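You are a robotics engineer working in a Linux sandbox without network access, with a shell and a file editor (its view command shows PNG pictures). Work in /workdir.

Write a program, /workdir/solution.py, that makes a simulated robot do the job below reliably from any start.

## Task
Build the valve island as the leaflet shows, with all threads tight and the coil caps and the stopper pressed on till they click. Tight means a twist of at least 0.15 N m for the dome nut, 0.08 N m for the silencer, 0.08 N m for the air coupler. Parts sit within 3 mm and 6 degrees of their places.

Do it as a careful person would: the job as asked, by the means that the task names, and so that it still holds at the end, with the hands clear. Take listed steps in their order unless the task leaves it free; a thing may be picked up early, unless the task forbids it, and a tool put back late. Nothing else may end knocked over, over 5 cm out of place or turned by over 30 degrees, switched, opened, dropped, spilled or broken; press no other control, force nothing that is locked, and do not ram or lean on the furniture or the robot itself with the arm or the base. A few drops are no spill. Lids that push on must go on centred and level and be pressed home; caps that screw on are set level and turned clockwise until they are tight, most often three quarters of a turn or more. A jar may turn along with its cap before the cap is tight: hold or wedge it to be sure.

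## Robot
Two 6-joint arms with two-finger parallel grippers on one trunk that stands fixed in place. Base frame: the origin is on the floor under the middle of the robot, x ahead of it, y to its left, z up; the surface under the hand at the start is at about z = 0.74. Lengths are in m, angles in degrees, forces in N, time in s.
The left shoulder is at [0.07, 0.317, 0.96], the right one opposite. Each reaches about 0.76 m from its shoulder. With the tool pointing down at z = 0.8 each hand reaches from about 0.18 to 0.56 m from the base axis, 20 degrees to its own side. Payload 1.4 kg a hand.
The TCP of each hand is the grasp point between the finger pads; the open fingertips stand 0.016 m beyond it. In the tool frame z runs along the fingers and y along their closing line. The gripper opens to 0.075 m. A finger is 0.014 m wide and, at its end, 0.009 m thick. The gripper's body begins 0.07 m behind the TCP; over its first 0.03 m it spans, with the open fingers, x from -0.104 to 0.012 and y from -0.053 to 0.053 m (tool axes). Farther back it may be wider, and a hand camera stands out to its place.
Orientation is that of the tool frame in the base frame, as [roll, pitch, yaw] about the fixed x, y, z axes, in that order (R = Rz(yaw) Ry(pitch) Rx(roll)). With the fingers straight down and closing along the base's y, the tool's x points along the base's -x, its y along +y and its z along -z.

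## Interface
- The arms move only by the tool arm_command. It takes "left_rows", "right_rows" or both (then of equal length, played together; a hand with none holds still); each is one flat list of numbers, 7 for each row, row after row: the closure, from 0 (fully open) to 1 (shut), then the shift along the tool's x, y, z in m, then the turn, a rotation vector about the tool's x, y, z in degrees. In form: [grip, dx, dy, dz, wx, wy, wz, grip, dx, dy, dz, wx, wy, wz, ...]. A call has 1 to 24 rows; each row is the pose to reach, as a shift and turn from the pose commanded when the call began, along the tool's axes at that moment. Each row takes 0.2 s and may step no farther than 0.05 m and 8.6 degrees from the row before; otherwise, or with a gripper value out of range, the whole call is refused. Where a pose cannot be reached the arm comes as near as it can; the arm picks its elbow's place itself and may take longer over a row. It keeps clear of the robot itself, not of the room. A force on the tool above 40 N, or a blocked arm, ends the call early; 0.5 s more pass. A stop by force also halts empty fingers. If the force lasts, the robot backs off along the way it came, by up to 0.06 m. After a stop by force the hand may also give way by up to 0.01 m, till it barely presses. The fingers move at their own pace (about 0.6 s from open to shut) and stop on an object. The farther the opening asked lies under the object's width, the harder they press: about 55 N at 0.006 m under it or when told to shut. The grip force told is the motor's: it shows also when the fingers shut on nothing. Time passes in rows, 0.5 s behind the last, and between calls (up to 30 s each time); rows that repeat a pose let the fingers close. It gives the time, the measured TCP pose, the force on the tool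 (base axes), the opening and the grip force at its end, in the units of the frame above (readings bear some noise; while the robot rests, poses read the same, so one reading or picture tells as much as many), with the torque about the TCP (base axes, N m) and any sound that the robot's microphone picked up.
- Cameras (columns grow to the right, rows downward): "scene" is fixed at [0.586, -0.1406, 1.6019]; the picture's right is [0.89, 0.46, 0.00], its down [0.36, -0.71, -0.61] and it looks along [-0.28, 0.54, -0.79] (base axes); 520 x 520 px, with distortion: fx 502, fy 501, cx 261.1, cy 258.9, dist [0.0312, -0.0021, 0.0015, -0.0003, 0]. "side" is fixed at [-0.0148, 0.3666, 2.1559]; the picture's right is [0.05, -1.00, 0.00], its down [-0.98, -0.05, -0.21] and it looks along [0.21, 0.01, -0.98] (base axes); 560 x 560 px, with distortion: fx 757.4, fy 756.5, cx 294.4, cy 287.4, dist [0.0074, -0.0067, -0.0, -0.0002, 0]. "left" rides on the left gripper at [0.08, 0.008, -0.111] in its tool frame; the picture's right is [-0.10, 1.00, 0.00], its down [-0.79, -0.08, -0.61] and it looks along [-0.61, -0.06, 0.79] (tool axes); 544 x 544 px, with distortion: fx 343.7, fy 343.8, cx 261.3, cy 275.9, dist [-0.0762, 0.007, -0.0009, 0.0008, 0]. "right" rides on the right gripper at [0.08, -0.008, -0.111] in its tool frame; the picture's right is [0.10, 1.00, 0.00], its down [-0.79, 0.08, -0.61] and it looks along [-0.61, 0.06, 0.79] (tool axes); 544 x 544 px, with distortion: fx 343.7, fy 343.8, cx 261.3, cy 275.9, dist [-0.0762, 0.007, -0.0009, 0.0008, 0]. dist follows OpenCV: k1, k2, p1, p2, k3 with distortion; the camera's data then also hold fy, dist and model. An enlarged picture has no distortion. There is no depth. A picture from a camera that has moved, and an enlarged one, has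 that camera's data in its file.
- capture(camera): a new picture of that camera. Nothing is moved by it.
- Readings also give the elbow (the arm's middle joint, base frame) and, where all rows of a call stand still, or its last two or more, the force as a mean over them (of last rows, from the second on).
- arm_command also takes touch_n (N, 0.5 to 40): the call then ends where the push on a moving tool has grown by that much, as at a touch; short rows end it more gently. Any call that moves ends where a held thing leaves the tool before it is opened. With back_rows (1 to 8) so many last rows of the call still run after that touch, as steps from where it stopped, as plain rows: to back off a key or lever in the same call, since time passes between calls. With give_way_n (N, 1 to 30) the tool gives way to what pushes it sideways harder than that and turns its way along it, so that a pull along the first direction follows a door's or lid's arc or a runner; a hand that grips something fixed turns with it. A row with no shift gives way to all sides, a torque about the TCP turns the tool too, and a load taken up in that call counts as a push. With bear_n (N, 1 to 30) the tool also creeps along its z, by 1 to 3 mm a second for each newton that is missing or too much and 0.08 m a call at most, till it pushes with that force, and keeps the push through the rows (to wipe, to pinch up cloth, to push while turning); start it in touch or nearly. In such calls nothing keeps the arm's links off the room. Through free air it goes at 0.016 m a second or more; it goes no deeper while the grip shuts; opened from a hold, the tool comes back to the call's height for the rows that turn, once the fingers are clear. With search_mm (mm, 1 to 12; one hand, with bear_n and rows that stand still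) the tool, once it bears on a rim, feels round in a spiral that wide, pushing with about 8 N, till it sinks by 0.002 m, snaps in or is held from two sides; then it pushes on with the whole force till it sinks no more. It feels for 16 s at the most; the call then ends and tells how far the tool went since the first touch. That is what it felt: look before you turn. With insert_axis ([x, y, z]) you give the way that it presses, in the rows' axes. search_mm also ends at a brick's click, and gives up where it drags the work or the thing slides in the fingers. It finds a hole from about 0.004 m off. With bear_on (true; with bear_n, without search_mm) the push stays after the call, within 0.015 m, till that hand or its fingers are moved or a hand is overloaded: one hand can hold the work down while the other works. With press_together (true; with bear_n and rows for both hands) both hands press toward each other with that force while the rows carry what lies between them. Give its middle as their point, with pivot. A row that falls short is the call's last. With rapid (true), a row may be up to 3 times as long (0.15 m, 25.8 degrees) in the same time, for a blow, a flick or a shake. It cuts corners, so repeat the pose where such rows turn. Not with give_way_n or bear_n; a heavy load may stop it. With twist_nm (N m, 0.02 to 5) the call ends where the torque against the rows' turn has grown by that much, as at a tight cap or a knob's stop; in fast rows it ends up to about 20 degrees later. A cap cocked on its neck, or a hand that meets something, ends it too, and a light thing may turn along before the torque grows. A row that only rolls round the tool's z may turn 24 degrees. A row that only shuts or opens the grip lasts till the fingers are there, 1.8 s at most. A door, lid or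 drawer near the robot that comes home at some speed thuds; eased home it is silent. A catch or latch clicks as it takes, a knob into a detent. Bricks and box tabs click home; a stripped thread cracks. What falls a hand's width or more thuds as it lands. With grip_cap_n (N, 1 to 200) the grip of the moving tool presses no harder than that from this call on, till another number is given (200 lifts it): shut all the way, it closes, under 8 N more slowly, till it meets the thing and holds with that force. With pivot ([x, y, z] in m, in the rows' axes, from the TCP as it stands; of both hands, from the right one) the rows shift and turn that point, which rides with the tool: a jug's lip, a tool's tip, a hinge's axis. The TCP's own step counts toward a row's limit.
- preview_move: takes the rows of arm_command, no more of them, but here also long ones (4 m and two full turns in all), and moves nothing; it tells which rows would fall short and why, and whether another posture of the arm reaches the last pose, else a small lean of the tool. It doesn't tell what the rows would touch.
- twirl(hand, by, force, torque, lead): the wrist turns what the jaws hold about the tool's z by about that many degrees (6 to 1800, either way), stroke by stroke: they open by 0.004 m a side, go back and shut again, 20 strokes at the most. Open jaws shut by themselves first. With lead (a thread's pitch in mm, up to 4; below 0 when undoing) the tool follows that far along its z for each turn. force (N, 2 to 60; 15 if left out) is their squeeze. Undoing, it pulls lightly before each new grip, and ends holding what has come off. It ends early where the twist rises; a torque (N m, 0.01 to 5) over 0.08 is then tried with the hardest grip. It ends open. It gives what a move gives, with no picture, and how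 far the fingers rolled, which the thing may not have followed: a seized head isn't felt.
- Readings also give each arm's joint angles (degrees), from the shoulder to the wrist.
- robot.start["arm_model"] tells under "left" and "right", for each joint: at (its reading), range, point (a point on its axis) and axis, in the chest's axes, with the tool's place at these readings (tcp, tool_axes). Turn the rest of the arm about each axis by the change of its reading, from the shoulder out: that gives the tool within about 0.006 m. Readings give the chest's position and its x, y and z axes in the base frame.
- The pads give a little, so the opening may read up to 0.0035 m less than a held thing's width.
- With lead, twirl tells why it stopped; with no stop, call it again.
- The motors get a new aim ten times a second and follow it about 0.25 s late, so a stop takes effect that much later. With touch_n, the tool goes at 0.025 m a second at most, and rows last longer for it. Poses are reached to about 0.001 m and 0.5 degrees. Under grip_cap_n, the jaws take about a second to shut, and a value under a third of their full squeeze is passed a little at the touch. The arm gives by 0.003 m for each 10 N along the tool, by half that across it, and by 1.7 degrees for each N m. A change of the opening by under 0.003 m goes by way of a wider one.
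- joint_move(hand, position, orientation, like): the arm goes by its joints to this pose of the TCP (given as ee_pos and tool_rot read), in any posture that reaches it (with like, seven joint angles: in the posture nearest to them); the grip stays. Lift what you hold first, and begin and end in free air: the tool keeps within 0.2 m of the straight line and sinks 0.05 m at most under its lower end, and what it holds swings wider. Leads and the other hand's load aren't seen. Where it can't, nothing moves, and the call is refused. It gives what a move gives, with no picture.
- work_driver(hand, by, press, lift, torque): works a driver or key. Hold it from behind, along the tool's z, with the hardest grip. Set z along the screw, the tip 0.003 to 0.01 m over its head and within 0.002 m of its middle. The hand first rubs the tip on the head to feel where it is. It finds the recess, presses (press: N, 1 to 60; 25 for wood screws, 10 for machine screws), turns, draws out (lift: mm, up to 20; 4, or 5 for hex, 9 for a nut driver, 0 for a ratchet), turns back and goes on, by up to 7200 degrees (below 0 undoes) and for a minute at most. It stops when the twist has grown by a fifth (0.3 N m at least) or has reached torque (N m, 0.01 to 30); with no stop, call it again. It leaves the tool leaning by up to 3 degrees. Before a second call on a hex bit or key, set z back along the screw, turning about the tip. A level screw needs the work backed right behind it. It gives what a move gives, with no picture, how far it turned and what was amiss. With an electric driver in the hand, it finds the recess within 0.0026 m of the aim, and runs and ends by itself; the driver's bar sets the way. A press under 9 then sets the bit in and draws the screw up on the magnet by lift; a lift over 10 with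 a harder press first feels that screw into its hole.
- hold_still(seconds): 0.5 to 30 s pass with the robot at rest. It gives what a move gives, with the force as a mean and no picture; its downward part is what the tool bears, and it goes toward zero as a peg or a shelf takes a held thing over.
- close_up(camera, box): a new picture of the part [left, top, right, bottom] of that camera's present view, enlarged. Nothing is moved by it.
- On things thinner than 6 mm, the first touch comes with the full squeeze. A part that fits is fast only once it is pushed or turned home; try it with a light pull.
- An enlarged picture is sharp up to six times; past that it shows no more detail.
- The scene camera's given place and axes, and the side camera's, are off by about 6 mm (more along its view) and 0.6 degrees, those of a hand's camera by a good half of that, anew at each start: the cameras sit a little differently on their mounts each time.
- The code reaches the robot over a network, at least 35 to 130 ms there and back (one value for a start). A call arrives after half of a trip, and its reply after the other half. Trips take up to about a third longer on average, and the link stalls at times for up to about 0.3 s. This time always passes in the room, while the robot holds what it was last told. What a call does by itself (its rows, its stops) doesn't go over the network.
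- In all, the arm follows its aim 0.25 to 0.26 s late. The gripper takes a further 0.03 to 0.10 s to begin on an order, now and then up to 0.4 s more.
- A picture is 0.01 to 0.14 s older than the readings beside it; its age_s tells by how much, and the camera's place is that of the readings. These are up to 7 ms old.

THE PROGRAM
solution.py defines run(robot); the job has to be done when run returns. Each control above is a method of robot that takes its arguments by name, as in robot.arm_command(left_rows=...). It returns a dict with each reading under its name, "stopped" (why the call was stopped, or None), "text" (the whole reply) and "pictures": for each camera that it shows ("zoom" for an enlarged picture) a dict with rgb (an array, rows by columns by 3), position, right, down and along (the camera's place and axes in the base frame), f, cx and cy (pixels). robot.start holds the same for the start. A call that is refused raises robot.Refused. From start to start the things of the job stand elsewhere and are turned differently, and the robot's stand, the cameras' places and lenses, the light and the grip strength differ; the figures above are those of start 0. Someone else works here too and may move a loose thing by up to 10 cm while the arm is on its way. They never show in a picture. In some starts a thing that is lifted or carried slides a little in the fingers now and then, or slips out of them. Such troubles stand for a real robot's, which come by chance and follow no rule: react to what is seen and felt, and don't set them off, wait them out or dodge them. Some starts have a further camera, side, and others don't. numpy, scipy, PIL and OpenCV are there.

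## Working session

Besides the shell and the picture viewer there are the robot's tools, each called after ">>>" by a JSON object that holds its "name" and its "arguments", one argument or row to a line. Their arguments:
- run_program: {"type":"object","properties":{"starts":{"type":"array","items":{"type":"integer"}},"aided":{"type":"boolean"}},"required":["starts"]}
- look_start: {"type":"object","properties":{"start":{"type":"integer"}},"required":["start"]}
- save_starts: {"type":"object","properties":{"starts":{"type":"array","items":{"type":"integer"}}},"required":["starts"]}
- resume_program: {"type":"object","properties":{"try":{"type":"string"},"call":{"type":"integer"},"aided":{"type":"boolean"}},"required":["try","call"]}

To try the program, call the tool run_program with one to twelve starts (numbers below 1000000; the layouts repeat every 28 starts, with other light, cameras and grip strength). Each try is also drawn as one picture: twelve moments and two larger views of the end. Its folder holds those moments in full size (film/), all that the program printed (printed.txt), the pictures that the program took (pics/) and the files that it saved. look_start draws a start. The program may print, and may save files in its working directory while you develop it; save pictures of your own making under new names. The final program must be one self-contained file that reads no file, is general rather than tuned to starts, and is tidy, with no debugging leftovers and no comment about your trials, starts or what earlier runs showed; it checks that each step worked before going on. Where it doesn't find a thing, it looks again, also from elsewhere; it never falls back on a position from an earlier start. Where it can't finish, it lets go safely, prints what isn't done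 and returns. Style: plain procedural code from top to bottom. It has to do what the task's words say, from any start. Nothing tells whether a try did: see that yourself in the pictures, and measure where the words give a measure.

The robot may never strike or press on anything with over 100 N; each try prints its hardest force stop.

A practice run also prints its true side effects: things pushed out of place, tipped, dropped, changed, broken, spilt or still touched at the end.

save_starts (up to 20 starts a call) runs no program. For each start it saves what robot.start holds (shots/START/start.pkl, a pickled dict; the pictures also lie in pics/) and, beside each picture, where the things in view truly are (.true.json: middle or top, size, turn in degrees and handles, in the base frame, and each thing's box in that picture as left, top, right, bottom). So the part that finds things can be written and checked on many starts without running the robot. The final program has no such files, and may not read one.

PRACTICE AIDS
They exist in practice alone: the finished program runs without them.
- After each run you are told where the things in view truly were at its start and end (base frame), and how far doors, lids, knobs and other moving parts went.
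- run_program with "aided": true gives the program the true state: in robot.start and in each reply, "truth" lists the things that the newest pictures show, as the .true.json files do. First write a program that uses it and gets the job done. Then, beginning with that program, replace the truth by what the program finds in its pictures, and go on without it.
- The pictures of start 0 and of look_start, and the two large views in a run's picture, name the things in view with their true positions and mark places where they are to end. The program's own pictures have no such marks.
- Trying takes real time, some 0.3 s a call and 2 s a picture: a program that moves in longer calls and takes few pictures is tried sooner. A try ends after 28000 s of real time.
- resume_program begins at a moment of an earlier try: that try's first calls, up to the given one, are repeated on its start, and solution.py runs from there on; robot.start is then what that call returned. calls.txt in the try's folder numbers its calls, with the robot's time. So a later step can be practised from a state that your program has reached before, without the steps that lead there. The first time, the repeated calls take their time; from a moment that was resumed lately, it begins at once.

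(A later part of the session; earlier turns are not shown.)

```bash
cd /workdir; wc -l src/*.py; cat src/f_motion.py
```

```text
   169 src/a_geometry.py
   156 src/b_shapes.py
    42 src/c_colours.py
   354 src/d_vision.py
   154 src/e_calibration.py
   153 src/f_motion.py
   264 src/g_finding.py
   213 src/h_looking.py
   346 src/i_routes.py
   316 src/j_grasps.py
   230 src/k_handling.py
   230 src/l_mounting.py
   153 src/n_job.py
  2780 total


# ---------------------------------------------------------------- moving the soft arms
#
# A joint rests off its command by a bias and by its friction. A second filter learns both for each arm,
# with the shifts that the controller adds to its aim, and each row is commanded that much beyond its goal.

LAG_USUAL = np.r_[np.zeros(15), np.array([0.33, 0.6, 0.45, 0.62, 0.62, 0.52]) * DEG, np.array([0.06, 0.05, 0.1]) * DEG]
LAG_DOUBT = np.r_[np.full(3, 5 * MM), np.full(3, 0.5 * DEG), np.array([0.1, 0.3, 0.3, 0.3, 0.3, 0.3, 0.06, 0.1, 0.5]) * DEG,
                  np.array([0.12, 0.35, 0.25, 0.2, 0.2, 0.2, 0.03, 0.04, 0.1]) * DEG]
AIM_LOST = np.diag(np.r_[np.full(3, 10 * MM), np.full(3, 1.5 * DEG)]) ** 2
AIM_SCATTER = np.diag(np.r_[0.5 * MM, 0.5 * MM, 0.75 * MM, np.full(3, 0.15 * DEG)]) ** 2
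PRESLIDING = 0.13 * DEG
WRIST_DELAY = np.array([0, 0, 0, 1, 1, 1]) * 0.4
SETTLING_TIME = 1.15
NO_PUSH = np.zeros(6)


def lag_terms(q, lean):
    """The lag of each joint behind its command is this matrix times the arm's lag parameters."""
    load = np.diag(weight_torque(q))[:, 1:4]
    return np.hstack([np.zeros((6, 6)), np.eye(6), load, -np.diag(lean), -abs(load) * np.reshape(lean, (6, 1))])


def new_arm(hand, start):
    q = joints_read(start, hand)
    return Record(q=q, aim=forward(hand, q), lean=np.zeros(6), run_in=np.zeros(6),
                  opening=FULL_OPENING, width=start[hand + "_gripper_width"],
                  lag=LAG_USUAL.copy(), lag_doubt=np.diag(LAG_DOUBT) ** 2, mount=camera_mount(hand),
                  force=np.zeros(3), moment=np.zeros(3), calibrated=False, load=np.zeros((0, 3)))


def aim_gap(arm, hand, lean):
    """How far the aim that would explain the joints' rest lies from the supposed one, along and about the base axes."""
    implied = forward(hand, arm.q - lag_terms(arm.q, lean) @ arm.lag)
    return np.r_[(implied - arm.aim)[:3, 3], unshift(implied @ inverse(arm.aim))[3:]]


def learn_lag(arm, hand, free):
    """Compares where the joints came to rest with their command, and judges from that which way they lean."""
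    J, gap = jacobian(hand, arm.q), aim_gap(arm, hand, arm.lean)
    to_joints = np.linalg.pinv(J, 0.01)
    friction = -lag_terms(arm.q, np.ones(6))[:, 15:] @ arm.lag[15:]
    A = np.hstack([np.eye(6), J @ lag_terms(arm.q, arm.lean)[:, 6:]])
    noise = AIM_SCATTER + J @ np.diag(0.05 * DEG + friction * np.exp(-arm.run_in / (0.35 * DEG))) ** 2 @ J.T
    if free and gap @ np.linalg.solve(A @ arm.lag_doubt @ A.T + noise, gap) > 20:
        free = (abs(to_joints @ aim_gap(arm, hand, np.zeros(6))) > friction + 0.5 * DEG).any()
        arm.lag_doubt[:3, :3] += AIM_LOST[:3, :3] * (1 if free else 0.04)
    if free:
        gain = arm.lag_doubt @ A.T @ np.linalg.inv(A @ arm.lag_doubt @ A.T + noise)
        arm.lag = arm.lag + gain @ gap
        arm.lag_doubt = arm.lag_doubt - gain @ A @ arm.lag_doubt
        arm.aim = pose(shift(arm.lag[:6])[:3, :3] @ arm.aim[:3, :3], arm.aim[:3, 3] + arm.lag[:3])
        arm.lag[:6] = 0
    felt = np.clip(-to_joints @ aim_gap(arm, hand, np.zeros(6)) / np.maximum(friction, 0.1 * DEG), -1, 1)
    arm.run_in = arm.run_in * free
    arm.lean = np.where(arm.run_in > 0.6 * DEG, arm.lean, felt)


def take_readings(cell, reply):
    cell.clock = reply["clock"] - time.process_time()
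    cell.sounds += reply["text"].partition("heard:")[2].partition("\n")[0]
    for hand, arm in cell.arms.items():
        q = joints_read(reply, hand)
        age_calibration(cell, hand, norm(q - arm.q))
        arm.q, arm.width = q, reply[hand + "_gripper_width"]
        arm.force = np.array(reply.get(hand + "_mean force", reply[hand + "_ft_force"]))
        arm.moment = np.array(reply[hand + "_moment"])


def lose_aim(cell, hand):
    """After a stop, or a move that the robot made by itself, its aim is only known to be near the tool."""
    arm = cell.arms[hand]
    arm.aim, arm.lean, arm.run_in = forward(hand, arm.q), np.zeros(6), np.zeros(6)
    arm.lag_doubt[:6, :6] += AIM_LOST


def row(q, opening=None, push=NO_PUSH):
    """One row of a move: joint readings to reach, the fingers' opening, and a force and torque to exert."""
    return Record(q=q, opening=opening, push=push)


def drive(cell, hand, rows, free=True, **options):
    """Plays rows; free tells that they end touching nothing. Gives whether twist_nm ended them; other stops are mishaps."""
    arm = cell.arms[hand]
    q, lean, run_in, last, opening = arm.q, arm.lean, arm.run_in, arm.aim, arm.opening
    steps = []
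    for r in rows:
        step = r.q - q
        run_in = np.where(step * lean >= 0, run_in, 0) + abs(step)
        q, lean = r.q, np.clip(lean + step / PRESLIDING, -1, 1)
        command = q - lag_terms(q, lean) @ arm.lag + WRIST_DELAY * step * (r is not rows[-1])
        if r.push.any():
            command = command + jacobian(hand, q).T @ r.push / STIFFNESS
        goal = forward(hand, np.clip(bent(command, max(command[2], LOWEST[2])), LOWEST, HIGHEST))
        opening = opening if r.opening is None else r.opening
        gap = unshift(inverse(last) @ goal)
        n = int(max(norm(gap[:3]) / 0.049, norm(gap[3:]) / (8.5 * DEG))) + 1
        steps += [(last @ shift(gap * (k + 1) / n), opening) for k in range(n)]
        last = goal
    travel = norm(q - arm.q)
    for some in np.array_split(range(len(steps)), (len(steps) + 23) // 24):
        numbers, back, began = [], inverse(arm.aim), cell.clock
        for goal, opening in steps[some[0]:some[-1] + 1]:
            x = unshift(back @ goal)
            numbers += [np.clip(1 - opening / FULL_OPENING, 0, 1), *x[:3], *(x[3:] / DEG)]
        reply = cell.robot.arm_command(**{hand + "_rows": [float(x) for x in numbers]}, **options)
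        take_readings(cell, reply)
        way = (goal - arm.aim)[:3, 3]
        carry = np.eye(len(arm.lag))
        carry[:3, 3:6] = np.cross(way, np.eye(3))
        arm.lag_doubt = carry @ arm.lag_doubt @ carry.T
        arm.aim, arm.opening = goal, opening
        if reply["stopped"] or "out of reach" in reply["text"]:
            lose_aim(cell, hand)
            if "twist_nm" in options and reply["stopped"] and "left the tool" not in reply["stopped"]:
                return True
            raise RuntimeError(reply["stopped"] or "a pose was out of reach")
        cell.extra = cell.clock - began - 0.2 * len(numbers) / 7
        if cell.extra > SETTLING_TIME:
            arm.lag_doubt[:3, :3] += np.eye(3) * min(MM + 0.03 * norm(way), 0.01) ** 2
    arm.lean, arm.run_in = lean, run_in
    arm.lag_doubt += np.diag(np.r_[np.full(3, 0.2 * MM), np.zeros(3), np.full(6, 0.08 * DEG * np.sqrt(travel + 0.02)), np.zeros(12)]) ** 2
    learn_lag(arm, hand, free and arm.force[2] < 3)
    return False


def straight(cell, hand, start, end, steps):
    """Joint readings along a straight line between two true tool poses; steps are fractions of the way."""
    turning = unshift(inverse(start) @ end)[3:]
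    poses = np.array([pose(start[:3, :3] @ shift([0, 0, 0, *turning * k])[:3, :3], start[:3, 3] + (end - start)[:3, 3] * k)
                      for k in [0.0, *steps]])
    lean = np.clip(np.diff(joints_for(cell, hand, poses), axis=0) / PRESLIDING, -1, 1)
    return list(joints_for(cell, hand, poses[1:], lean))


def paced(length, first, top, last):
    """Fractions of a way for rows whose steps grow from first up to top and shrink again to last."""
    marks, step = [0.0], first / 2
    while marks[-1] < length:
        step = min(2 * step, top, max(last, (length - marks[-1]) / 2.2))
        marks.append(marks[-1] + step)
    return np.array(marks[1:] or [1.0]) / (marks[-1] or 1.0)


def swing(hand, start, end):
    """Joint readings on the direct way between two postures, one for each row."""
    poses = [forward(hand, start + (end - start) * k / 6) for k in range(7)]
    gaps = np.array([unshift(inverse(a) @ b) for a, b in zip(poses, poses[1:])])
    n = int(6 * max(norm(gaps[:, :3]).max() / 0.045, norm(gaps[:, 3:]).max() / (7.8 * DEG))) + 1
    if min(start[2], end[2]) < STRETCHED:
        n = max(n, int(abs(end[2] - start[2]) / (5 * DEG)) + 1)
    return [start + (end - start) * (k + 1) / n for k in range(n)]
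```

```bash
cd /workdir; cat src/k_handling.py
```

```text
# ---------------------------------------------------------------- taking and putting down

LEAST_RATE = 0.05 * DEG / MM


def glide(cell, hand, poses, opening=None, last=4 * MM):
    """Moves the tool through true poses on straight lines, slowing down toward the last one."""
    postures, start = [], tool_pose(cell, hand)
    for end in poses:
        gap = unshift(inverse(start) @ end)
        postures += straight(cell, hand, start, end, paced(norm(gap[:3]) + 0.2 * norm(gap[3:]), 8 * MM, 0.03, last if end is poses[-1] else 0.02))
        start = end
    return drive(cell, hand, [row(q, opening) for q in postures + postures[-1:]])


def run_in(cell, hand, goal, heights):
    """Joint readings at some distances before a pose, on a straight way along which no joint stands still.

    A joint that keeps turning one way keeps its friction, so the error seen at one stop holds for the next.
    """
    J = jacobian(hand, joints_for(cell, hand, goal))
    way = (goal - backed_off(goal, 1.0))[:3, 3]
    rates = np.linalg.solve(J, np.r_[way, 0, 0, 0])
    rates[[0, 2, 5]] = np.array([1, np.sign(rates[2]), -1]) * np.maximum(abs(rates[[0, 2, 5]]) * [0, 1, 0], LEAST_RATE)
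    rates[[1, 3, 4]] = np.linalg.solve(J[:3, [1, 3, 4]], way - J[:3, [0, 2, 5]] @ rates[[0, 2, 5]])
    turning = J[3:] @ rates
    poses = [backed_off(goal, h) for h in heights]
    poses = np.array([pose(shift([0, 0, 0, *-turning * max(h, 0)])[:3, :3] @ T[:3, :3], T[:3, 3]) for h, T in zip(heights, poses)])
    return joints_for(cell, hand, poses, np.sign(rates))


def arrive(cell, hand, goal, height, opening=None, without=()):
    """Travels to the stop at a height before a pose."""
    first, *rest = run_in(cell, hand, goal, height + np.array([16, 8, 3, 0]) * MM)
    return travel(cell, hand, first, opening, without, rest)


def close_in(cell, hand, goal, height, free=True):
    """Goes on toward a pose till a height before it, taking up any error on the way."""
    arm = cell.arms[hand]
    now = norm((tool_pose(cell, hand) - goal)[:3, 3])
    k = paced(max(now - height, MM), 6 * MM, 10 * MM, 3 * MM)
    first, *rest = run_in(cell, hand, goal, [now, *now + (height - now) * k])
    taken_up = np.minimum(k * max(1, (now - height) / max(now - 2 * MM, MM)), 1)
    postures = [q + (arm.q - first) * (1 - share) for q, share in zip(rest, taken_up)]
    return drive(cell, hand, [row(q) for q in postures + postures[-1:]], free)


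def bear_down(cell, hand, goal, force):
    """Lowers the tool slowly to a pose, and presses down there."""
    start = tool_pose(cell, hand)
    postures = straight(cell, hand, start, goal, paced(norm((goal - start)[:3, 3]), 3 * MM, 4 * MM, 3 * MM))
    push = np.r_[-force * UP, 0, 0, 0]
    return drive(cell, hand, [row(q) for q in postures] + [row(postures[-1], push=push * k) for k in (0.5, 1, 1)], free=False)


def work_fingers(cell, hand, opening, force=None):
    """Opens or shuts the fingers where they are; shut, they press with the force."""
    options = {} if force is None else {"grip_cap_n": float(force)}
    rows = [float(np.clip(1 - opening / FULL_OPENING, 0, 1)), 0, 0, 0, 0, 0, 0]
    cell.arms[hand].opening = opening
    for attempt in range(2):
        reply = cell.robot.arm_command(**{hand + "_rows": rows}, **options)
        take_readings(cell, reply)
        if not reply["stopped"]:
            return
        lose_aim(cell, hand)


def others_than(cell, thing):
    return [other for other in cell.things if other is not thing]


def measure_part(cell, view, thing):
    """Finds the followed part in a view."""
    least = 0.25 if thing.kind == "coupler" else 0.4
    fit = measure(cell, view, MODELS[thing.kind], lambda x: part_pose(cell, x), others_than(cell, thing), least)
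    thing.pose = part_pose(cell)
    return fit


def view_part(cell, hand, thing, margin):
    """An enlarged picture of the followed part."""
    thing.pose = part_pose(cell)
    return shoot(cell, hand, middle_of(thing), MODELS[thing.kind].radius + margin)


def held_pose(cell):
    return cell.part_start @ shift(cell.x[PART])


def loosen_grip(cell, doubt):
    """Admits that the held part may have slid between the pads."""
    frame = tool_pose(cell, cell.holder) @ pose(p=0.5 * TIP * UP)
    loosen_part(cell, frame, doubt * np.array([1, 0.1, 1, 10, 50, 10]))


def find_in_hand(cell, view, thing):
    """Measures the held part, allowing for ever larger slides if it isn't where it was."""
    for doubt in (0, 1.5 * MM, 5 * MM):
        loosen_grip(cell, doubt)
        if measure_part(cell, view, thing):
            cell.arms[cell.holder].load = apply(held_pose(cell), body_balls(thing.kind)[:, :3])
            return
    raise RuntimeError(f"the {thing.kind} is not in the fingers as it was")


def follow(cell, thing):
    """Has the filter follow a loose part from its last known place."""
    spin = min(3 * MM / MODELS[thing.kind].radius, 0.3) if MODELS[thing.kind].symmetry != ROUND or thing.pose[2, 2] < 0.9 else 0.01
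    level = abs(apply(thing.pose, MODELS[thing.kind].corners)[:, 2].min() - TABLE) < 1.5 * MM and not crowded(thing, cell.things)
    set_part(cell, thing.pose, [4 * MM, 4 * MM, 0.3 * MM, 0.005, 0.005, spin] if level else [4 * MM, 4 * MM, 2.5 * MM, 0.07, 0.07, spin])


def note_grip(cell, hand, place):
    """Tells the filter that the fingers have drawn the part to their middle and, if its width says so, squared it."""
    reframe_part(cell, hand)
    askew = np.arccos(min(abs(held_pose(cell)[1, :3] @ place.axis), 1))
    frame = pose(tool_pose(cell, hand)[:3, :3], apply(part_pose(cell), place.point))
    loosen_part(cell, frame, [0.7 * MM + 5 * MM * askew, 3 * MM, 0.4 * MM + 5 * MM * askew, 4 * DEG + askew / 2, DEG + askew / 4, 10 * DEG + askew / 2])
    doubt = 0.6 * DEG + askew * (0.4 if cell.arms[hand].width > place.width + MM else 0.05)

    def misfit(x):
        held = cell.part_start @ shift(x[PART])
        return np.array([apply(held, place.point)[1], held[0, :3] @ place.axis, held[2, :3] @ place.axis])
    learn(cell, misfit, np.diag(np.array([0.3 * MM, doubt, doubt]) ** -2.0))


def depth_of(thing, tool):
    """How far under a part's top the fingertips stand at a tool pose."""
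    return apply(thing.pose, MODELS[thing.kind].corners)[:, 2].max() - apply(tool, TIP * UP)[2]


def best_opening(cell, thing, tool, width):
    """The opening that leaves the fingers most room between a part and all that is round it."""
    openings, columns = np.minimum(width + np.arange(6, 25, 3) * MM, FULL_OPENING), obstacles(cell, [thing])
    gaps = np.array([min(clearance(columns, tool[None], balls)[0], above_table(tool[None], balls)[0] + 7 * MM)
                     for balls in map(hand_balls, openings)])
    return openings[(np.exp((width - openings) / (6 * MM)) + np.exp(-gaps / (3 * MM))).argmin()]


def hover_over(cell, plan):
    """Brings the open fingers over a part and measures it; tells whether the planned grasp still suits it."""
    hand, thing, grasp = plan.hand, plan.thing, plan.grasp
    for attempt in range(3):
        goal = thing.pose @ grasp.tool
        arrive(cell, hand, goal, max(HOVER, depth_of(thing, goal) + 12 * MM), best_opening(cell, thing, goal, grasp.opening))
        follow(cell, thing)
        if not measure_part(cell, view_part(cell, hand, thing, 0.018), thing):
            cell.things = others_than(cell, thing)
            take_stock(cell, shoot(cell, hand))
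            return False
        gap = unshift(inverse(goal) @ thing.pose @ grasp.tool)
        cost = pose_costs(cell, hand, (thing.pose @ grasp.tool)[None], grasp.opening + 6 * MM, obstacles(cell, [thing]))
        if cost == np.inf and norm(gap[:3]) > 2 * MM:
            return False
        if norm(gap[:3]) < 7 * MM and norm(gap[3:]) < 6 * DEG:
            return True
    return False


def reach_grip(cell, hand, goal, place):
    """Lowers the open fingers round a part and corrects where they end; for a flat part they come down on its support."""
    beyond = 0 if place.floor else -3 * MM
    close_in(cell, hand, goal, beyond, bool(place.floor))
    for attempt in range(5):
        miss = (tool_pose(cell, hand) - goal)[:3, 3]
        if norm(miss @ goal[:3, :3] * [1, 0.7, 1]) < (2.5 + 0.3 * attempt) * MM or not place.floor:
            break
        if attempt < 4 and cell.arms[hand].force[2] < 4:
            glide(cell, hand, [goal], last=2 * MM)
    if miss[2] > 3.5 * MM:
        raise RuntimeError("the fingers are held up on their way down")


def shut_on(cell, hand, thing, place, widest=0.0):
    """Grips a part, and checks its width."""
    work_fingers(cell, hand, 0, place.force)
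    if not place.width - 2.8 * MM < cell.arms[hand].width < max(place.width, widest) + 4.5 * MM:
        raise RuntimeError(f"the fingers missed the {thing.kind}")


def take(cell, plan):
    """Grips a part and lifts it; gives False where it turns out to lie otherwise than planned."""
    hand, thing, grasp = plan.hand, plan.thing, plan.grasp
    thing.pose, cell.handled = plan.start, thing
    cell.tried.append(plan.start @ grasp.tool)
    if not hover_over(cell, plan):
        return False
    close_in(cell, hand, thing.pose @ grasp.tool, 12 * MM)
    measure_part(cell, view_part(cell, hand, thing, 0.01), thing)
    reach_grip(cell, hand, thing.pose @ grasp.tool, grasp.site)
    shut_on(cell, hand, thing, grasp.site, grasp.opening)
    note_grip(cell, hand, grasp.site)
    glide(cell, hand, [backed_off(tool_pose(cell, hand), HOVER)], last=0.015)
    find_in_hand(cell, view_part(cell, hand, thing, 0.008), thing)
    cell.tried.pop()
    return True


def let_go(cell, hand, thing):
    """Opens the fingers a little and draws them up, clear of the part; the robot may have eased its aim meanwhile."""
    arm, tool = cell.arms[hand], tool_pose(cell, hand)
    reframe_part(cell, None)
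    thing.pose, arm.load = part_pose(cell), np.zeros((0, 3))
    work_fingers(cell, hand, best_opening(cell, thing, tool, arm.width) * 0.7 + arm.width * 0.3)
    arm.lag_doubt[:3, :3] += 0.15 * AIM_LOST[:3, :3]
    glide(cell, hand, [backed_off(tool, max(depth_of(thing, tool) + 12 * MM, 25 * MM))], last=0.015)


def put_aside(cell, thing, seat=None):
    """Sets the held part down on a free spot, upright if its grip allows, and handy for a seat if one is given."""
    hand, columns = cell.holder, obstacles(cell, [thing])
    spots = free_spots(cell, columns)
    onward = np.zeros(12 * len(spots)) if seat is None else onward_costs(cell, seat, spots, columns)
    release = plan_release(cell, hand, thing, inverse(held_pose(cell)), cell.arms[hand].width, spots, onward, columns)
    if release.cost == np.inf:
        release.pose = release.rest = moved(thing.pose, UP * (TABLE - apply(thing.pose, MODELS[thing.kind].corners)[:, 2].min() + 5 * MM))
    for attempt in range(2):
        arrive(cell, hand, release.pose @ inverse(held_pose(cell)), 20 * MM, without=[thing])
        before = held_pose(cell)
        loosen_grip(cell, 0.3 * MM)
        find_in_hand(cell, view_part(cell, hand, thing, 0.008), thing)
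        if norm(unshift(inverse(before) @ held_pose(cell))[3:]) < 5 * DEG:
            break
    close_in(cell, hand, release.pose @ inverse(held_pose(cell)), -2 * MM, False)
    let_go(cell, hand, thing)
    thing.pose = moved(release.rest, (thing.pose - release.pose)[:3, 3] * [1, 1, 0])
```

```bash
cd /workdir; cat src/l_mounting.py; cat src/n_job.py
```

```text
# ---------------------------------------------------------------- fitting parts on the manifold

PRESSED = ("cap", "stopper")


def over_seat(cell, seat, height):
    """The tool's pose that holds the part at a height over a pose on the manifold."""
    return moved(manifold_pose(cell) @ seat, UP * height) @ inverse(held_pose(cell))


def seat_error(cell, seat, x=None):
    """How the followed part lies off a pose on the manifold, along and about the manifold's axes."""
    return unshift(pose(p=-seat[:3, 3]) @ inverse(manifold_pose(cell, x)) @ part_pose(cell, x) @ inverse(pose(seat[:3, :3])))


def look_at_seat(cell, thing, whole=False):
    """Measures the manifold and the held part in one picture, after a wider one if asked."""
    if whole:
        thing.pose = part_pose(cell)
        find_work(cell, shoot(cell, cell.holder))
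    view = view_part(cell, cell.holder, thing, max(0.045 - MODELS[thing.kind].radius, 0.012))
    if not measure_manifold(cell, view) and not whole:
        find_work(cell, shoot(cell, cell.holder))
    find_in_hand(cell, view, thing)


def enter(cell, plan, seat):
    """Lowers the held part onto its pins or stud, or into its hole; where it lands beside them, it hops and tries again."""
    hand, thing, goal, entry = plan.hand, plan.thing, plan.seat, seat.entry
    arrive(cell, hand, over_seat(cell, goal, entry), 22 * MM, without=[thing])
    loosen_grip(cell, 0.3 * MM)
    look_at_seat(cell, thing, True)
    for attempt in range(10):
        if pose_costs(cell, hand, over_seat(cell, goal, seat.rest)[None], cell.arms[hand].width, obstacles(cell, [thing])) == np.inf:
            raise RuntimeError(f"the {thing.kind} has slid too far in the fingers")
        if attempt or norm(seat_error(cell, goal)[:2]) > 6 * MM or norm(seat_error(cell, goal)[3:]) > 4 * DEG:
            arrive(cell, hand, over_seat(cell, goal, entry), 8 * MM, without=[thing])
        else:
            close_in(cell, hand, over_seat(cell, goal, entry), 9 * MM)
        look_at_seat(cell, thing)
        close_in(cell, hand, over_seat(cell, goal, entry), -6 * MM - seat.rest / 3, False)
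        loosen_manifold(cell, 0.7 * MM)
        loosen_grip(cell, 0.3 * MM)
        look_at_seat(cell, thing)
        height = seat_error(cell, goal)[2]
        if thing.kind in THREADED and not seat.rest < height < entry and (height < entry or cell.arms[hand].force[2] > 2):
            learn(cell, lambda x: seat_error(cell, goal, x)[2:3] - np.clip(height, seat.rest, entry), np.eye(1) / (0.4 * MM) ** 2)
        error = seat_error(cell, goal)
        sunk = error[2] < max(entry - 3 * MM, (entry + seat.rest) / 2) + 1.5 * MM * (thing.kind == "nut")
        if sunk and norm(error[:2]) < (1.7 * MM if thing.kind == "nut" else 2.5 * MM):
            learn(cell, lambda x: seat_error(cell, goal, x)[:2], np.eye(2) / (0.4 * MM) ** 2)
            thing.seat, thing.fast = moved(goal, UP * seat.rest), False
            return
        glide(cell, hand, [moved(tool_pose(cell, hand), UP * (entry + 10 * MM - error[2]))], last=0.01)
        loosen_manifold(cell, 0.7 * MM)
    raise RuntimeError(f"the {thing.kind} does not go onto its seat")


def clicked(cell):
    """Whether a catch was heard to take, and not to give again."""
    return max(cell.sounds.rfind("snap"), cell.sounds.rfind("click")) > cell.sounds.rfind("pop")


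def press_home(cell, hand, goal, forces):
    """Presses down at a pose ever harder till a click is heard, and eases off."""
    for force in forces:
        if not clicked(cell):
            bear_down(cell, hand, goal, force)
    bear_down(cell, hand, tool_pose(cell, hand), 0)


def push_top(cell, thing):
    """Presses on a part that stands on its seat with the shut fingertips; gives the hand that did it."""
    top = MODELS[thing.kind].corners[:, 2].max() / MM
    stroke = plan_stroke(cell, thing, [site((0, 0, top), 0, 0, top)], STROKE_STEP, None)
    hover_seated(cell, stroke.hand, thing, stroke.grip, stroke.site)
    work_fingers(cell, stroke.hand, 0, 30)
    reach_grip(cell, stroke.hand, moved(thing.pose @ stroke.grip, 4 * MM * UP), stroke.site)
    press_home(cell, stroke.hand, thing.pose @ stroke.grip, (7, 12, 18, 25))
    glide(cell, stroke.hand, [backed_off(thing.pose @ stroke.grip, 25 * MM)], last=0.015)
    work_fingers(cell, stroke.hand, 30 * MM)
    return stroke.hand


def check_seat(cell, hand, thing, seat):
    """Looks, from elsewhere too, whether a part that was let go sits on its seat; one that does not is loose again."""
    loosen_manifold(cell, 1.5 * MM)
    goal, thing.seat = pose(thing.seat[:3, :3], seat.pose[:3, 3]), None
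    doubt = np.array([0.7 * MM, 0.7 * MM, 1.5 * MM, 2 * DEG, 2 * DEG, (8 if thing.kind in THREADED else 2) * DEG])
    for attempt in range(3):
        thing.pose = manifold_pose(cell) @ goal
        view = shoot(cell, hand) if hand and not attempt else look_at(cell, middle_of(thing), (0.16, 0.22))
        if view is None:
            continue
        find_work(cell, view)
        for scale in (1, 3):
            set_part(cell, manifold_pose(cell) @ goal, scale * doubt)
            if measure_part(cell, view_part(cell, view.hand, thing, 0.012), thing):
                centred = learn(cell, lambda x: seat_error(cell, goal, x)[:2], np.eye(2) / (0.6 * MM) ** 2, limit=16) < 16
                error = seat_error(cell, goal)
                if centred and error[2] < 2.2 * MM and norm(error[3:5]) < 5 * DEG:
                    thing.seat = goal
                    return remodel(cell)
                cell.handled = None
                break
    thing.fast = False
    raise RuntimeError(f"the {thing.kind} does not sit right")


# ---------------------------------------------------------------- screwing
#
# A part is run down its thread in long strokes, till the twist rises. Then it is gripped anew,
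# by its flats where they can be had, and turned on slowly till the twist is well over the one asked.

STROKE_STEP = 10 * DEG
PITCH = 1 * MM
TIGHT = {"nut": 0.15, "silencer": 0.08, "coupler": 0.08}
TURNING_SITES = {"nut": [site((0, 0, 5.5), 90, 10, 3.5, 55)],
                 "silencer": [site((0, 0, 28), 90, 14, 21, 55), site((0, 0, 11), 90, 17, 9, 55)],
                 "coupler": [site((0, 0, 34), 90, 21.8, 26, 55)]}
FLATS = (10 * MM, 17 * MM)


def stroke_costs(cell, hand, thing, start, width):
    """The cost of each pose of a clockwise turn about a part from a tool pose, with shut and with open fingers."""
    poses = np.array([spun(start, -k * STROKE_STEP, thing.pose[:3, 3]) for k in range(36)])
    columns = obstacles(cell, [thing])
    return [pose_costs(cell, hand, poses, width + margin, columns) for margin in (4 * MM, 10 * MM)]


def longest_stroke(shut, wide, most):
    """The merit and the angle of the best stroke from the first of some poses."""
    ahead = np.arange(1, int(most / STROKE_STEP + 1.5))
    merits = ahead * STROKE_STEP * max(1, 2 / most) - np.cumsum(np.where(shut[ahead] < 2.5, 0.1 * shut[ahead] ** 2, np.inf)) - 0.4 * wide[ahead]
    return merits.max(), ahead[merits.argmax()] * STROKE_STEP * np.isfinite(merits.max())


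def plan_stroke(cell, thing, places, most, last_hand):
    """The best stroke at the first of some sites that allows one: the hand, its pose in the manifold's frame and the angle."""
    for place in places:
        best = Record(merit=-np.inf)
        for hand, tilt in itertools.product(working_hands(cell), np.array([0, 15, 28, -12]) * DEG):
            start = thing.pose @ grasp_at(place, 1, tilt)
            shut, wide = stroke_costs(cell, hand, thing, start, place.width)
            for k in range(0, 36, 6 if place.width in FLATS else 1):
                merit, angle = longest_stroke(np.roll(shut, -k), np.roll(wide, -k), most)
                merit -= 0.6 * wide[k] + 2 * abs(tilt) + 0.5 * (hand != last_hand)
                if merit > best.merit:
                    grip = inverse(thing.pose) @ spun(start, -k * STROKE_STEP, thing.pose[:3, 3])
                    best = Record(merit=merit, hand=hand, site=place, grip=grip, angle=angle)
        if best.merit > -np.inf:
            return best
    raise RuntimeError(f"no hand has room to turn the {thing.kind}")


def hover_seated(cell, hand, thing, grip, place):
    """Brings the open fingers over a part that is on the manifold; grip is the tool's pose in the part's frame."""
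    for attempt in range(3):
        goal = thing.pose @ grip
        arrive(cell, hand, goal, depth_of(thing, goal) + 8 * MM, best_opening(cell, thing, goal, place.width))
        view = shoot(cell, hand, middle_of(thing), 0.055)
        if not measure_manifold(cell, view):
            find_work(cell, shoot(cell, hand))
        set_part(cell, thing.pose, np.array([0.3 * MM, 0.3 * MM, 0.5 * MM, 0.5 * DEG, 0.5 * DEG, 8 * DEG]))
        if place.width in FLATS and measure_part(cell, view, thing):
            thing.seat = spun(thing.seat, seat_error(cell, thing.seat)[5])
        refresh(cell)
        gap = unshift(inverse(goal) @ thing.pose @ grip)
        if norm(gap[:3]) < 7 * MM and norm(gap[3:]) < 12 * DEG:
            break


def grip_seated(cell, hand, thing, grip, place):
    hover_seated(cell, hand, thing, grip, place)
    reach_grip(cell, hand, thing.pose @ grip, place)
    shut_on(cell, hand, thing, place)
    set_part(cell, thing.pose, np.full(6, 0.5 * MM))
    reframe_part(cell, hand)


def turn_held(cell, hand, thing, angle, pace, twist):
    """Turns the held part clockwise about its own axis, bearing lightly on it; tells whether the twist rose that much."""
    n, start = int(angle / pace) + 1, tool_pose(cell, hand)
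    poses = np.array([spun(start, -angle * k / n, part_pose(cell)[:3, 3]) for k in range(n + 1)])
    lean = np.clip(np.diff(joints_for(cell, hand, poses), axis=0) / PRESLIDING, -1, 1)
    postures = list(joints_for(cell, hand, poses[1:], lean))
    risen = drive(cell, hand, [row(q, push=np.r_[-2 * UP, 0, 0, 0]) for q in postures + postures[-1:]], False, twist_nm=float(twist))
    turned = (0.5 - unshift(tool_pose(cell, hand) @ inverse(start))[5]) % (2 * np.pi) - 0.5
    thing.seat = moved(spun(thing.seat, seat_error(cell, thing.seat)[5]), -UP * PITCH * turned / (2 * np.pi))
    return risen


def start_thread(cell, hand, thing):
    """Gives the part its first turn, and feels by a light pull whether its thread has caught."""
    angle = longest_stroke(*stroke_costs(cell, hand, thing, tool_pose(cell, hand), cell.arms[hand].width), 150 * DEG)[1]
    height = tool_pose(cell, hand)[2, 3]
    turn_held(cell, hand, thing, max(angle, 30 * DEG), 7 * DEG, 0.2)
    if cell.arms[hand].force[2] > -2.5:
        bear_down(cell, hand, moved(tool_pose(cell, hand), 3 * MM * UP), -3)
    if tool_pose(cell, hand)[2, 3] > height + 5 * MM:
        thing.seat = None
        raise RuntimeError(f"the thread of the {thing.kind} has not caught")
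    let_go(cell, hand, thing)


def screw_in(cell, hand, thing, seat):
    """Turns a part in its thread, stroke by stroke, till it is tight; gives the hand that did it."""
    snug, tight, pulls, sites = False, False, 0, TURNING_SITES[thing.kind]
    for attempt in range(50):
        loosen_manifold(cell, 2 * MM)
        refresh(cell)
        left = (thing.seat - seat.pose)[2, 3] / PITCH * 2 * np.pi
        stroke = plan_stroke(cell, thing, sites[::-1] if snug else sites, (80 if snug else 240) * DEG, hand)
        hand = stroke.hand
        grip_seated(cell, hand, thing, stroke.grip, stroke.site)
        if snug:
            twist = TIGHT[thing.kind] * np.clip(2.2 - 0.1 * pulls, 1.1, 1.45)
            tight = all(turn_held(cell, hand, thing, share * stroke.angle, 2.5 * DEG, twist) for share in (0.7, 0.3))
            tight &= left < 300 * DEG or pulls > 1
            snug, pulls = left - stroke.angle < 300 * DEG, pulls + 1
        else:
            snug = turn_held(cell, hand, thing, stroke.angle, 7 * DEG, 0.15 if left - stroke.angle > 300 * DEG else 0.065)
            snug |= left - stroke.angle < -300 * DEG
        thing.seat[2, 3] = max(thing.seat[2, 3], seat.pose[2, 3] - PITCH)
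        let_go(cell, hand, thing)
        if tight:
            return hand
    raise RuntimeError(f"the {thing.kind} does not come tight")


# ---------------------------------------------------------------- the leaflet

def step(kind, places, height, entry, rest=0):
    """Parts of one kind: their poses on the manifold, and how far above them they meet their pins or holes, and their threads."""
    return [Record(kind=kind, pose=pose(p=np.array([x, y, height]) * MM), entry=entry * MM, rest=rest * MM) for x, y in places]


STEPS = [step("gasket", [(x, -12) for x in STATIONS], PLATE, 12),
         step("valve", [(x, -12) for x in STATIONS], PLATE + 3, 9),
         step("bar", [(0, -12)], 57, 15),
         step("nut", STUDS, 65, 7.1, 5.9),
         step("coil", [(x, 25) for x in STATIONS], 39, 36),
         step("cap", [(x, 25) for x in STATIONS], 65, 10),
         step("silencer", VENTS, PLATE - 6, 6, 3),
         step("coupler", [AIR_IN], PLATE - 6, 6.2, 3),
         step("stopper", [FITTING], 26.5, 11)]


def occupant(cell, seat):
    """The part that is on a seat, if any."""
    return next((t for t in cell.things if t.kind == seat.kind and t.seat is not None and norm((t.seat - seat.pose)[:2, 3]) < 5 * MM), None)


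def is_done(cell, seat):
    return occupant(cell, seat) is not None and occupant(cell, seat).fast


def loose_parts(cell, kind):
    return [t for t in cell.things if t.kind == kind and t.seat is None]


def adopt(cell, seat):
    """A part that is taken for loose but stands square on a seat becomes that seat's, yet to be checked."""
    driven = seat.kind in THREADED + PRESSED
    for thing in loose_parts(cell, seat.kind):
        own = inverse(manifold_pose(cell)) @ thing.pose
        offset, yaw = (own - seat.pose)[:3, 3], np.arctan2(own[1, 0], own[0, 0])
        if norm(offset[:2]) < 3 * MM and own[2, 2] > 0.99 and offset[2] < (seat.entry + MM if driven else 2 * MM):
            if driven or np.cos(yaw * MODELS[seat.kind].symmetry) > 0.98:
                thing.seat = pose(turn(2, yaw if driven else np.round(yaw / np.pi) * np.pi), seat.pose[:3, 3] + UP * np.clip(offset[2], 0, seat.rest))
                return thing
    return None


def free_hands(cell):
    """Lets go of a part on its seat, draws the hands up, and sets a loose part down."""
    if cell.holder is not None and cell.arms[cell.holder].width < 3 * MM:
        cell.arms[cell.holder].load, cell.holder = np.zeros((0, 3)), None
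    if cell.holder is not None and cell.handled.seat is not None:
        let_go(cell, cell.holder, cell.handled)
    for hand, arm in cell.arms.items():
        if arm.opening == 0 and hand != cell.holder:
            work_fingers(cell, hand, min(arm.width + 10 * MM, FULL_OPENING))
        if tool_pose(cell, hand)[2, 3] < TABLE + 0.1:
            glide(cell, hand, [backed_off(tool_pose(cell, hand), HOVER)], last=0.015)
    if cell.P[MANIFOLD, MANIFOLD][0, 0] > (10 * MM) ** 2:
        regain_manifold(cell)
    if cell.holder is not None:
        put_aside(cell, cell.handled)


def recover(cell):
    """After a mishap: frees the hands, forgets where the parts near it were, and looks anew."""
    free_hands(cell)
    if cell.handled is not None:
        place = middle_of(cell.handled)
        cell.things = [t for t in cell.things if t.seat is not None or t.kind not in WANTED or norm(middle_of(t) - place) > 0.08]
    loosen_manifold(cell, 2 * MM)
    survey(cell)


def fetch(cell, seat):
    """Takes a loose part a step toward a seat; gives it once it has entered there, still held."""
    if not loose_parts(cell, seat.kind):
        search(cell, survey(cell), lambda: loose_parts(cell, seat.kind), 20)
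    if not loose_parts(cell, seat.kind):
        raise RuntimeError(f"no {seat.kind} is to be found")
    plan = plan_move(cell, loose_parts(cell, seat.kind), seat)
    if plan is None:
        raise RuntimeError(f"no grasp is open on a {seat.kind}")
    if not take(cell, plan):
        return None
    if plan.seat is None:
        return put_aside(cell, plan.thing, seat)
    enter(cell, plan, seat)
    return plan.thing


def work_on(cell, seat):
    """Does the next thing that a seat needs: finds a part, moves it nearer, or fits and fastens it."""
    cell.sounds = ""
    thing = occupant(cell, seat) or adopt(cell, seat) or fetch(cell, seat)
    if thing is None:
        return
    cell.handled, hand = thing, cell.holder
    if thing.kind in THREADED:
        if hand is not None:
            start_thread(cell, hand, thing)
        hand = screw_in(cell, hand, thing, seat)
    elif hand is not None:
        press_home(cell, hand, over_seat(cell, thing.seat, 0), (8, 12) if thing.kind in PRESSED else (3,))
        let_go(cell, hand, thing)
    elif thing.kind in PRESSED:
        hand = push_top(cell, thing)
        thing.presses += 1
    thing.fast = thing.kind not in PRESSED or clicked(cell) or thing.presses > 1
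    check_seat(cell, hand, thing, seat)


def finish_seat(cell, seat):
    """Works on a seat till it is done, or too many tries have failed."""
    upset = False
    for attempt in range(16):
        try:
            if upset:
                recover(cell)
            upset = False
            work_on(cell, seat)
        except (RuntimeError, cell.robot.Refused) as mishap:
            print(f"{seat.kind}: {mishap}")
            upset = True
        if is_done(cell, seat):
            return
    raise RuntimeError(f"the {seat.kind} could not be fitted")


def withdraw(cell):
    """Frees the hands and folds the arms away, as far as that goes."""
    for attempt in range(3):
        try:
            free_hands(cell)
            for hand in SIDE:
                park(cell, hand)
            return
        except (RuntimeError, cell.robot.Refused) as mishap:
            print(f"withdrawing: {mishap}")
            cell.P[MANIFOLD, MANIFOLD] = np.diag([5 * MM, 5 * MM, 2 * DEG]) ** 2


def run(robot):
    cell = new_cell(robot)
    try:
        get_bearings(cell)
        take_inventory(cell)
        for seat in itertools.chain(*STEPS):
            finish_seat(cell, seat)
    except (RuntimeError, robot.Refused) as mishap:
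        print(f"Giving up: {mishap}")
    withdraw(cell)
    missing = [seat.kind for seat in itertools.chain(*STEPS) if not is_done(cell, seat)]
    print("Not done: " + ", ".join(missing) if missing else "The valve island is built.")
```

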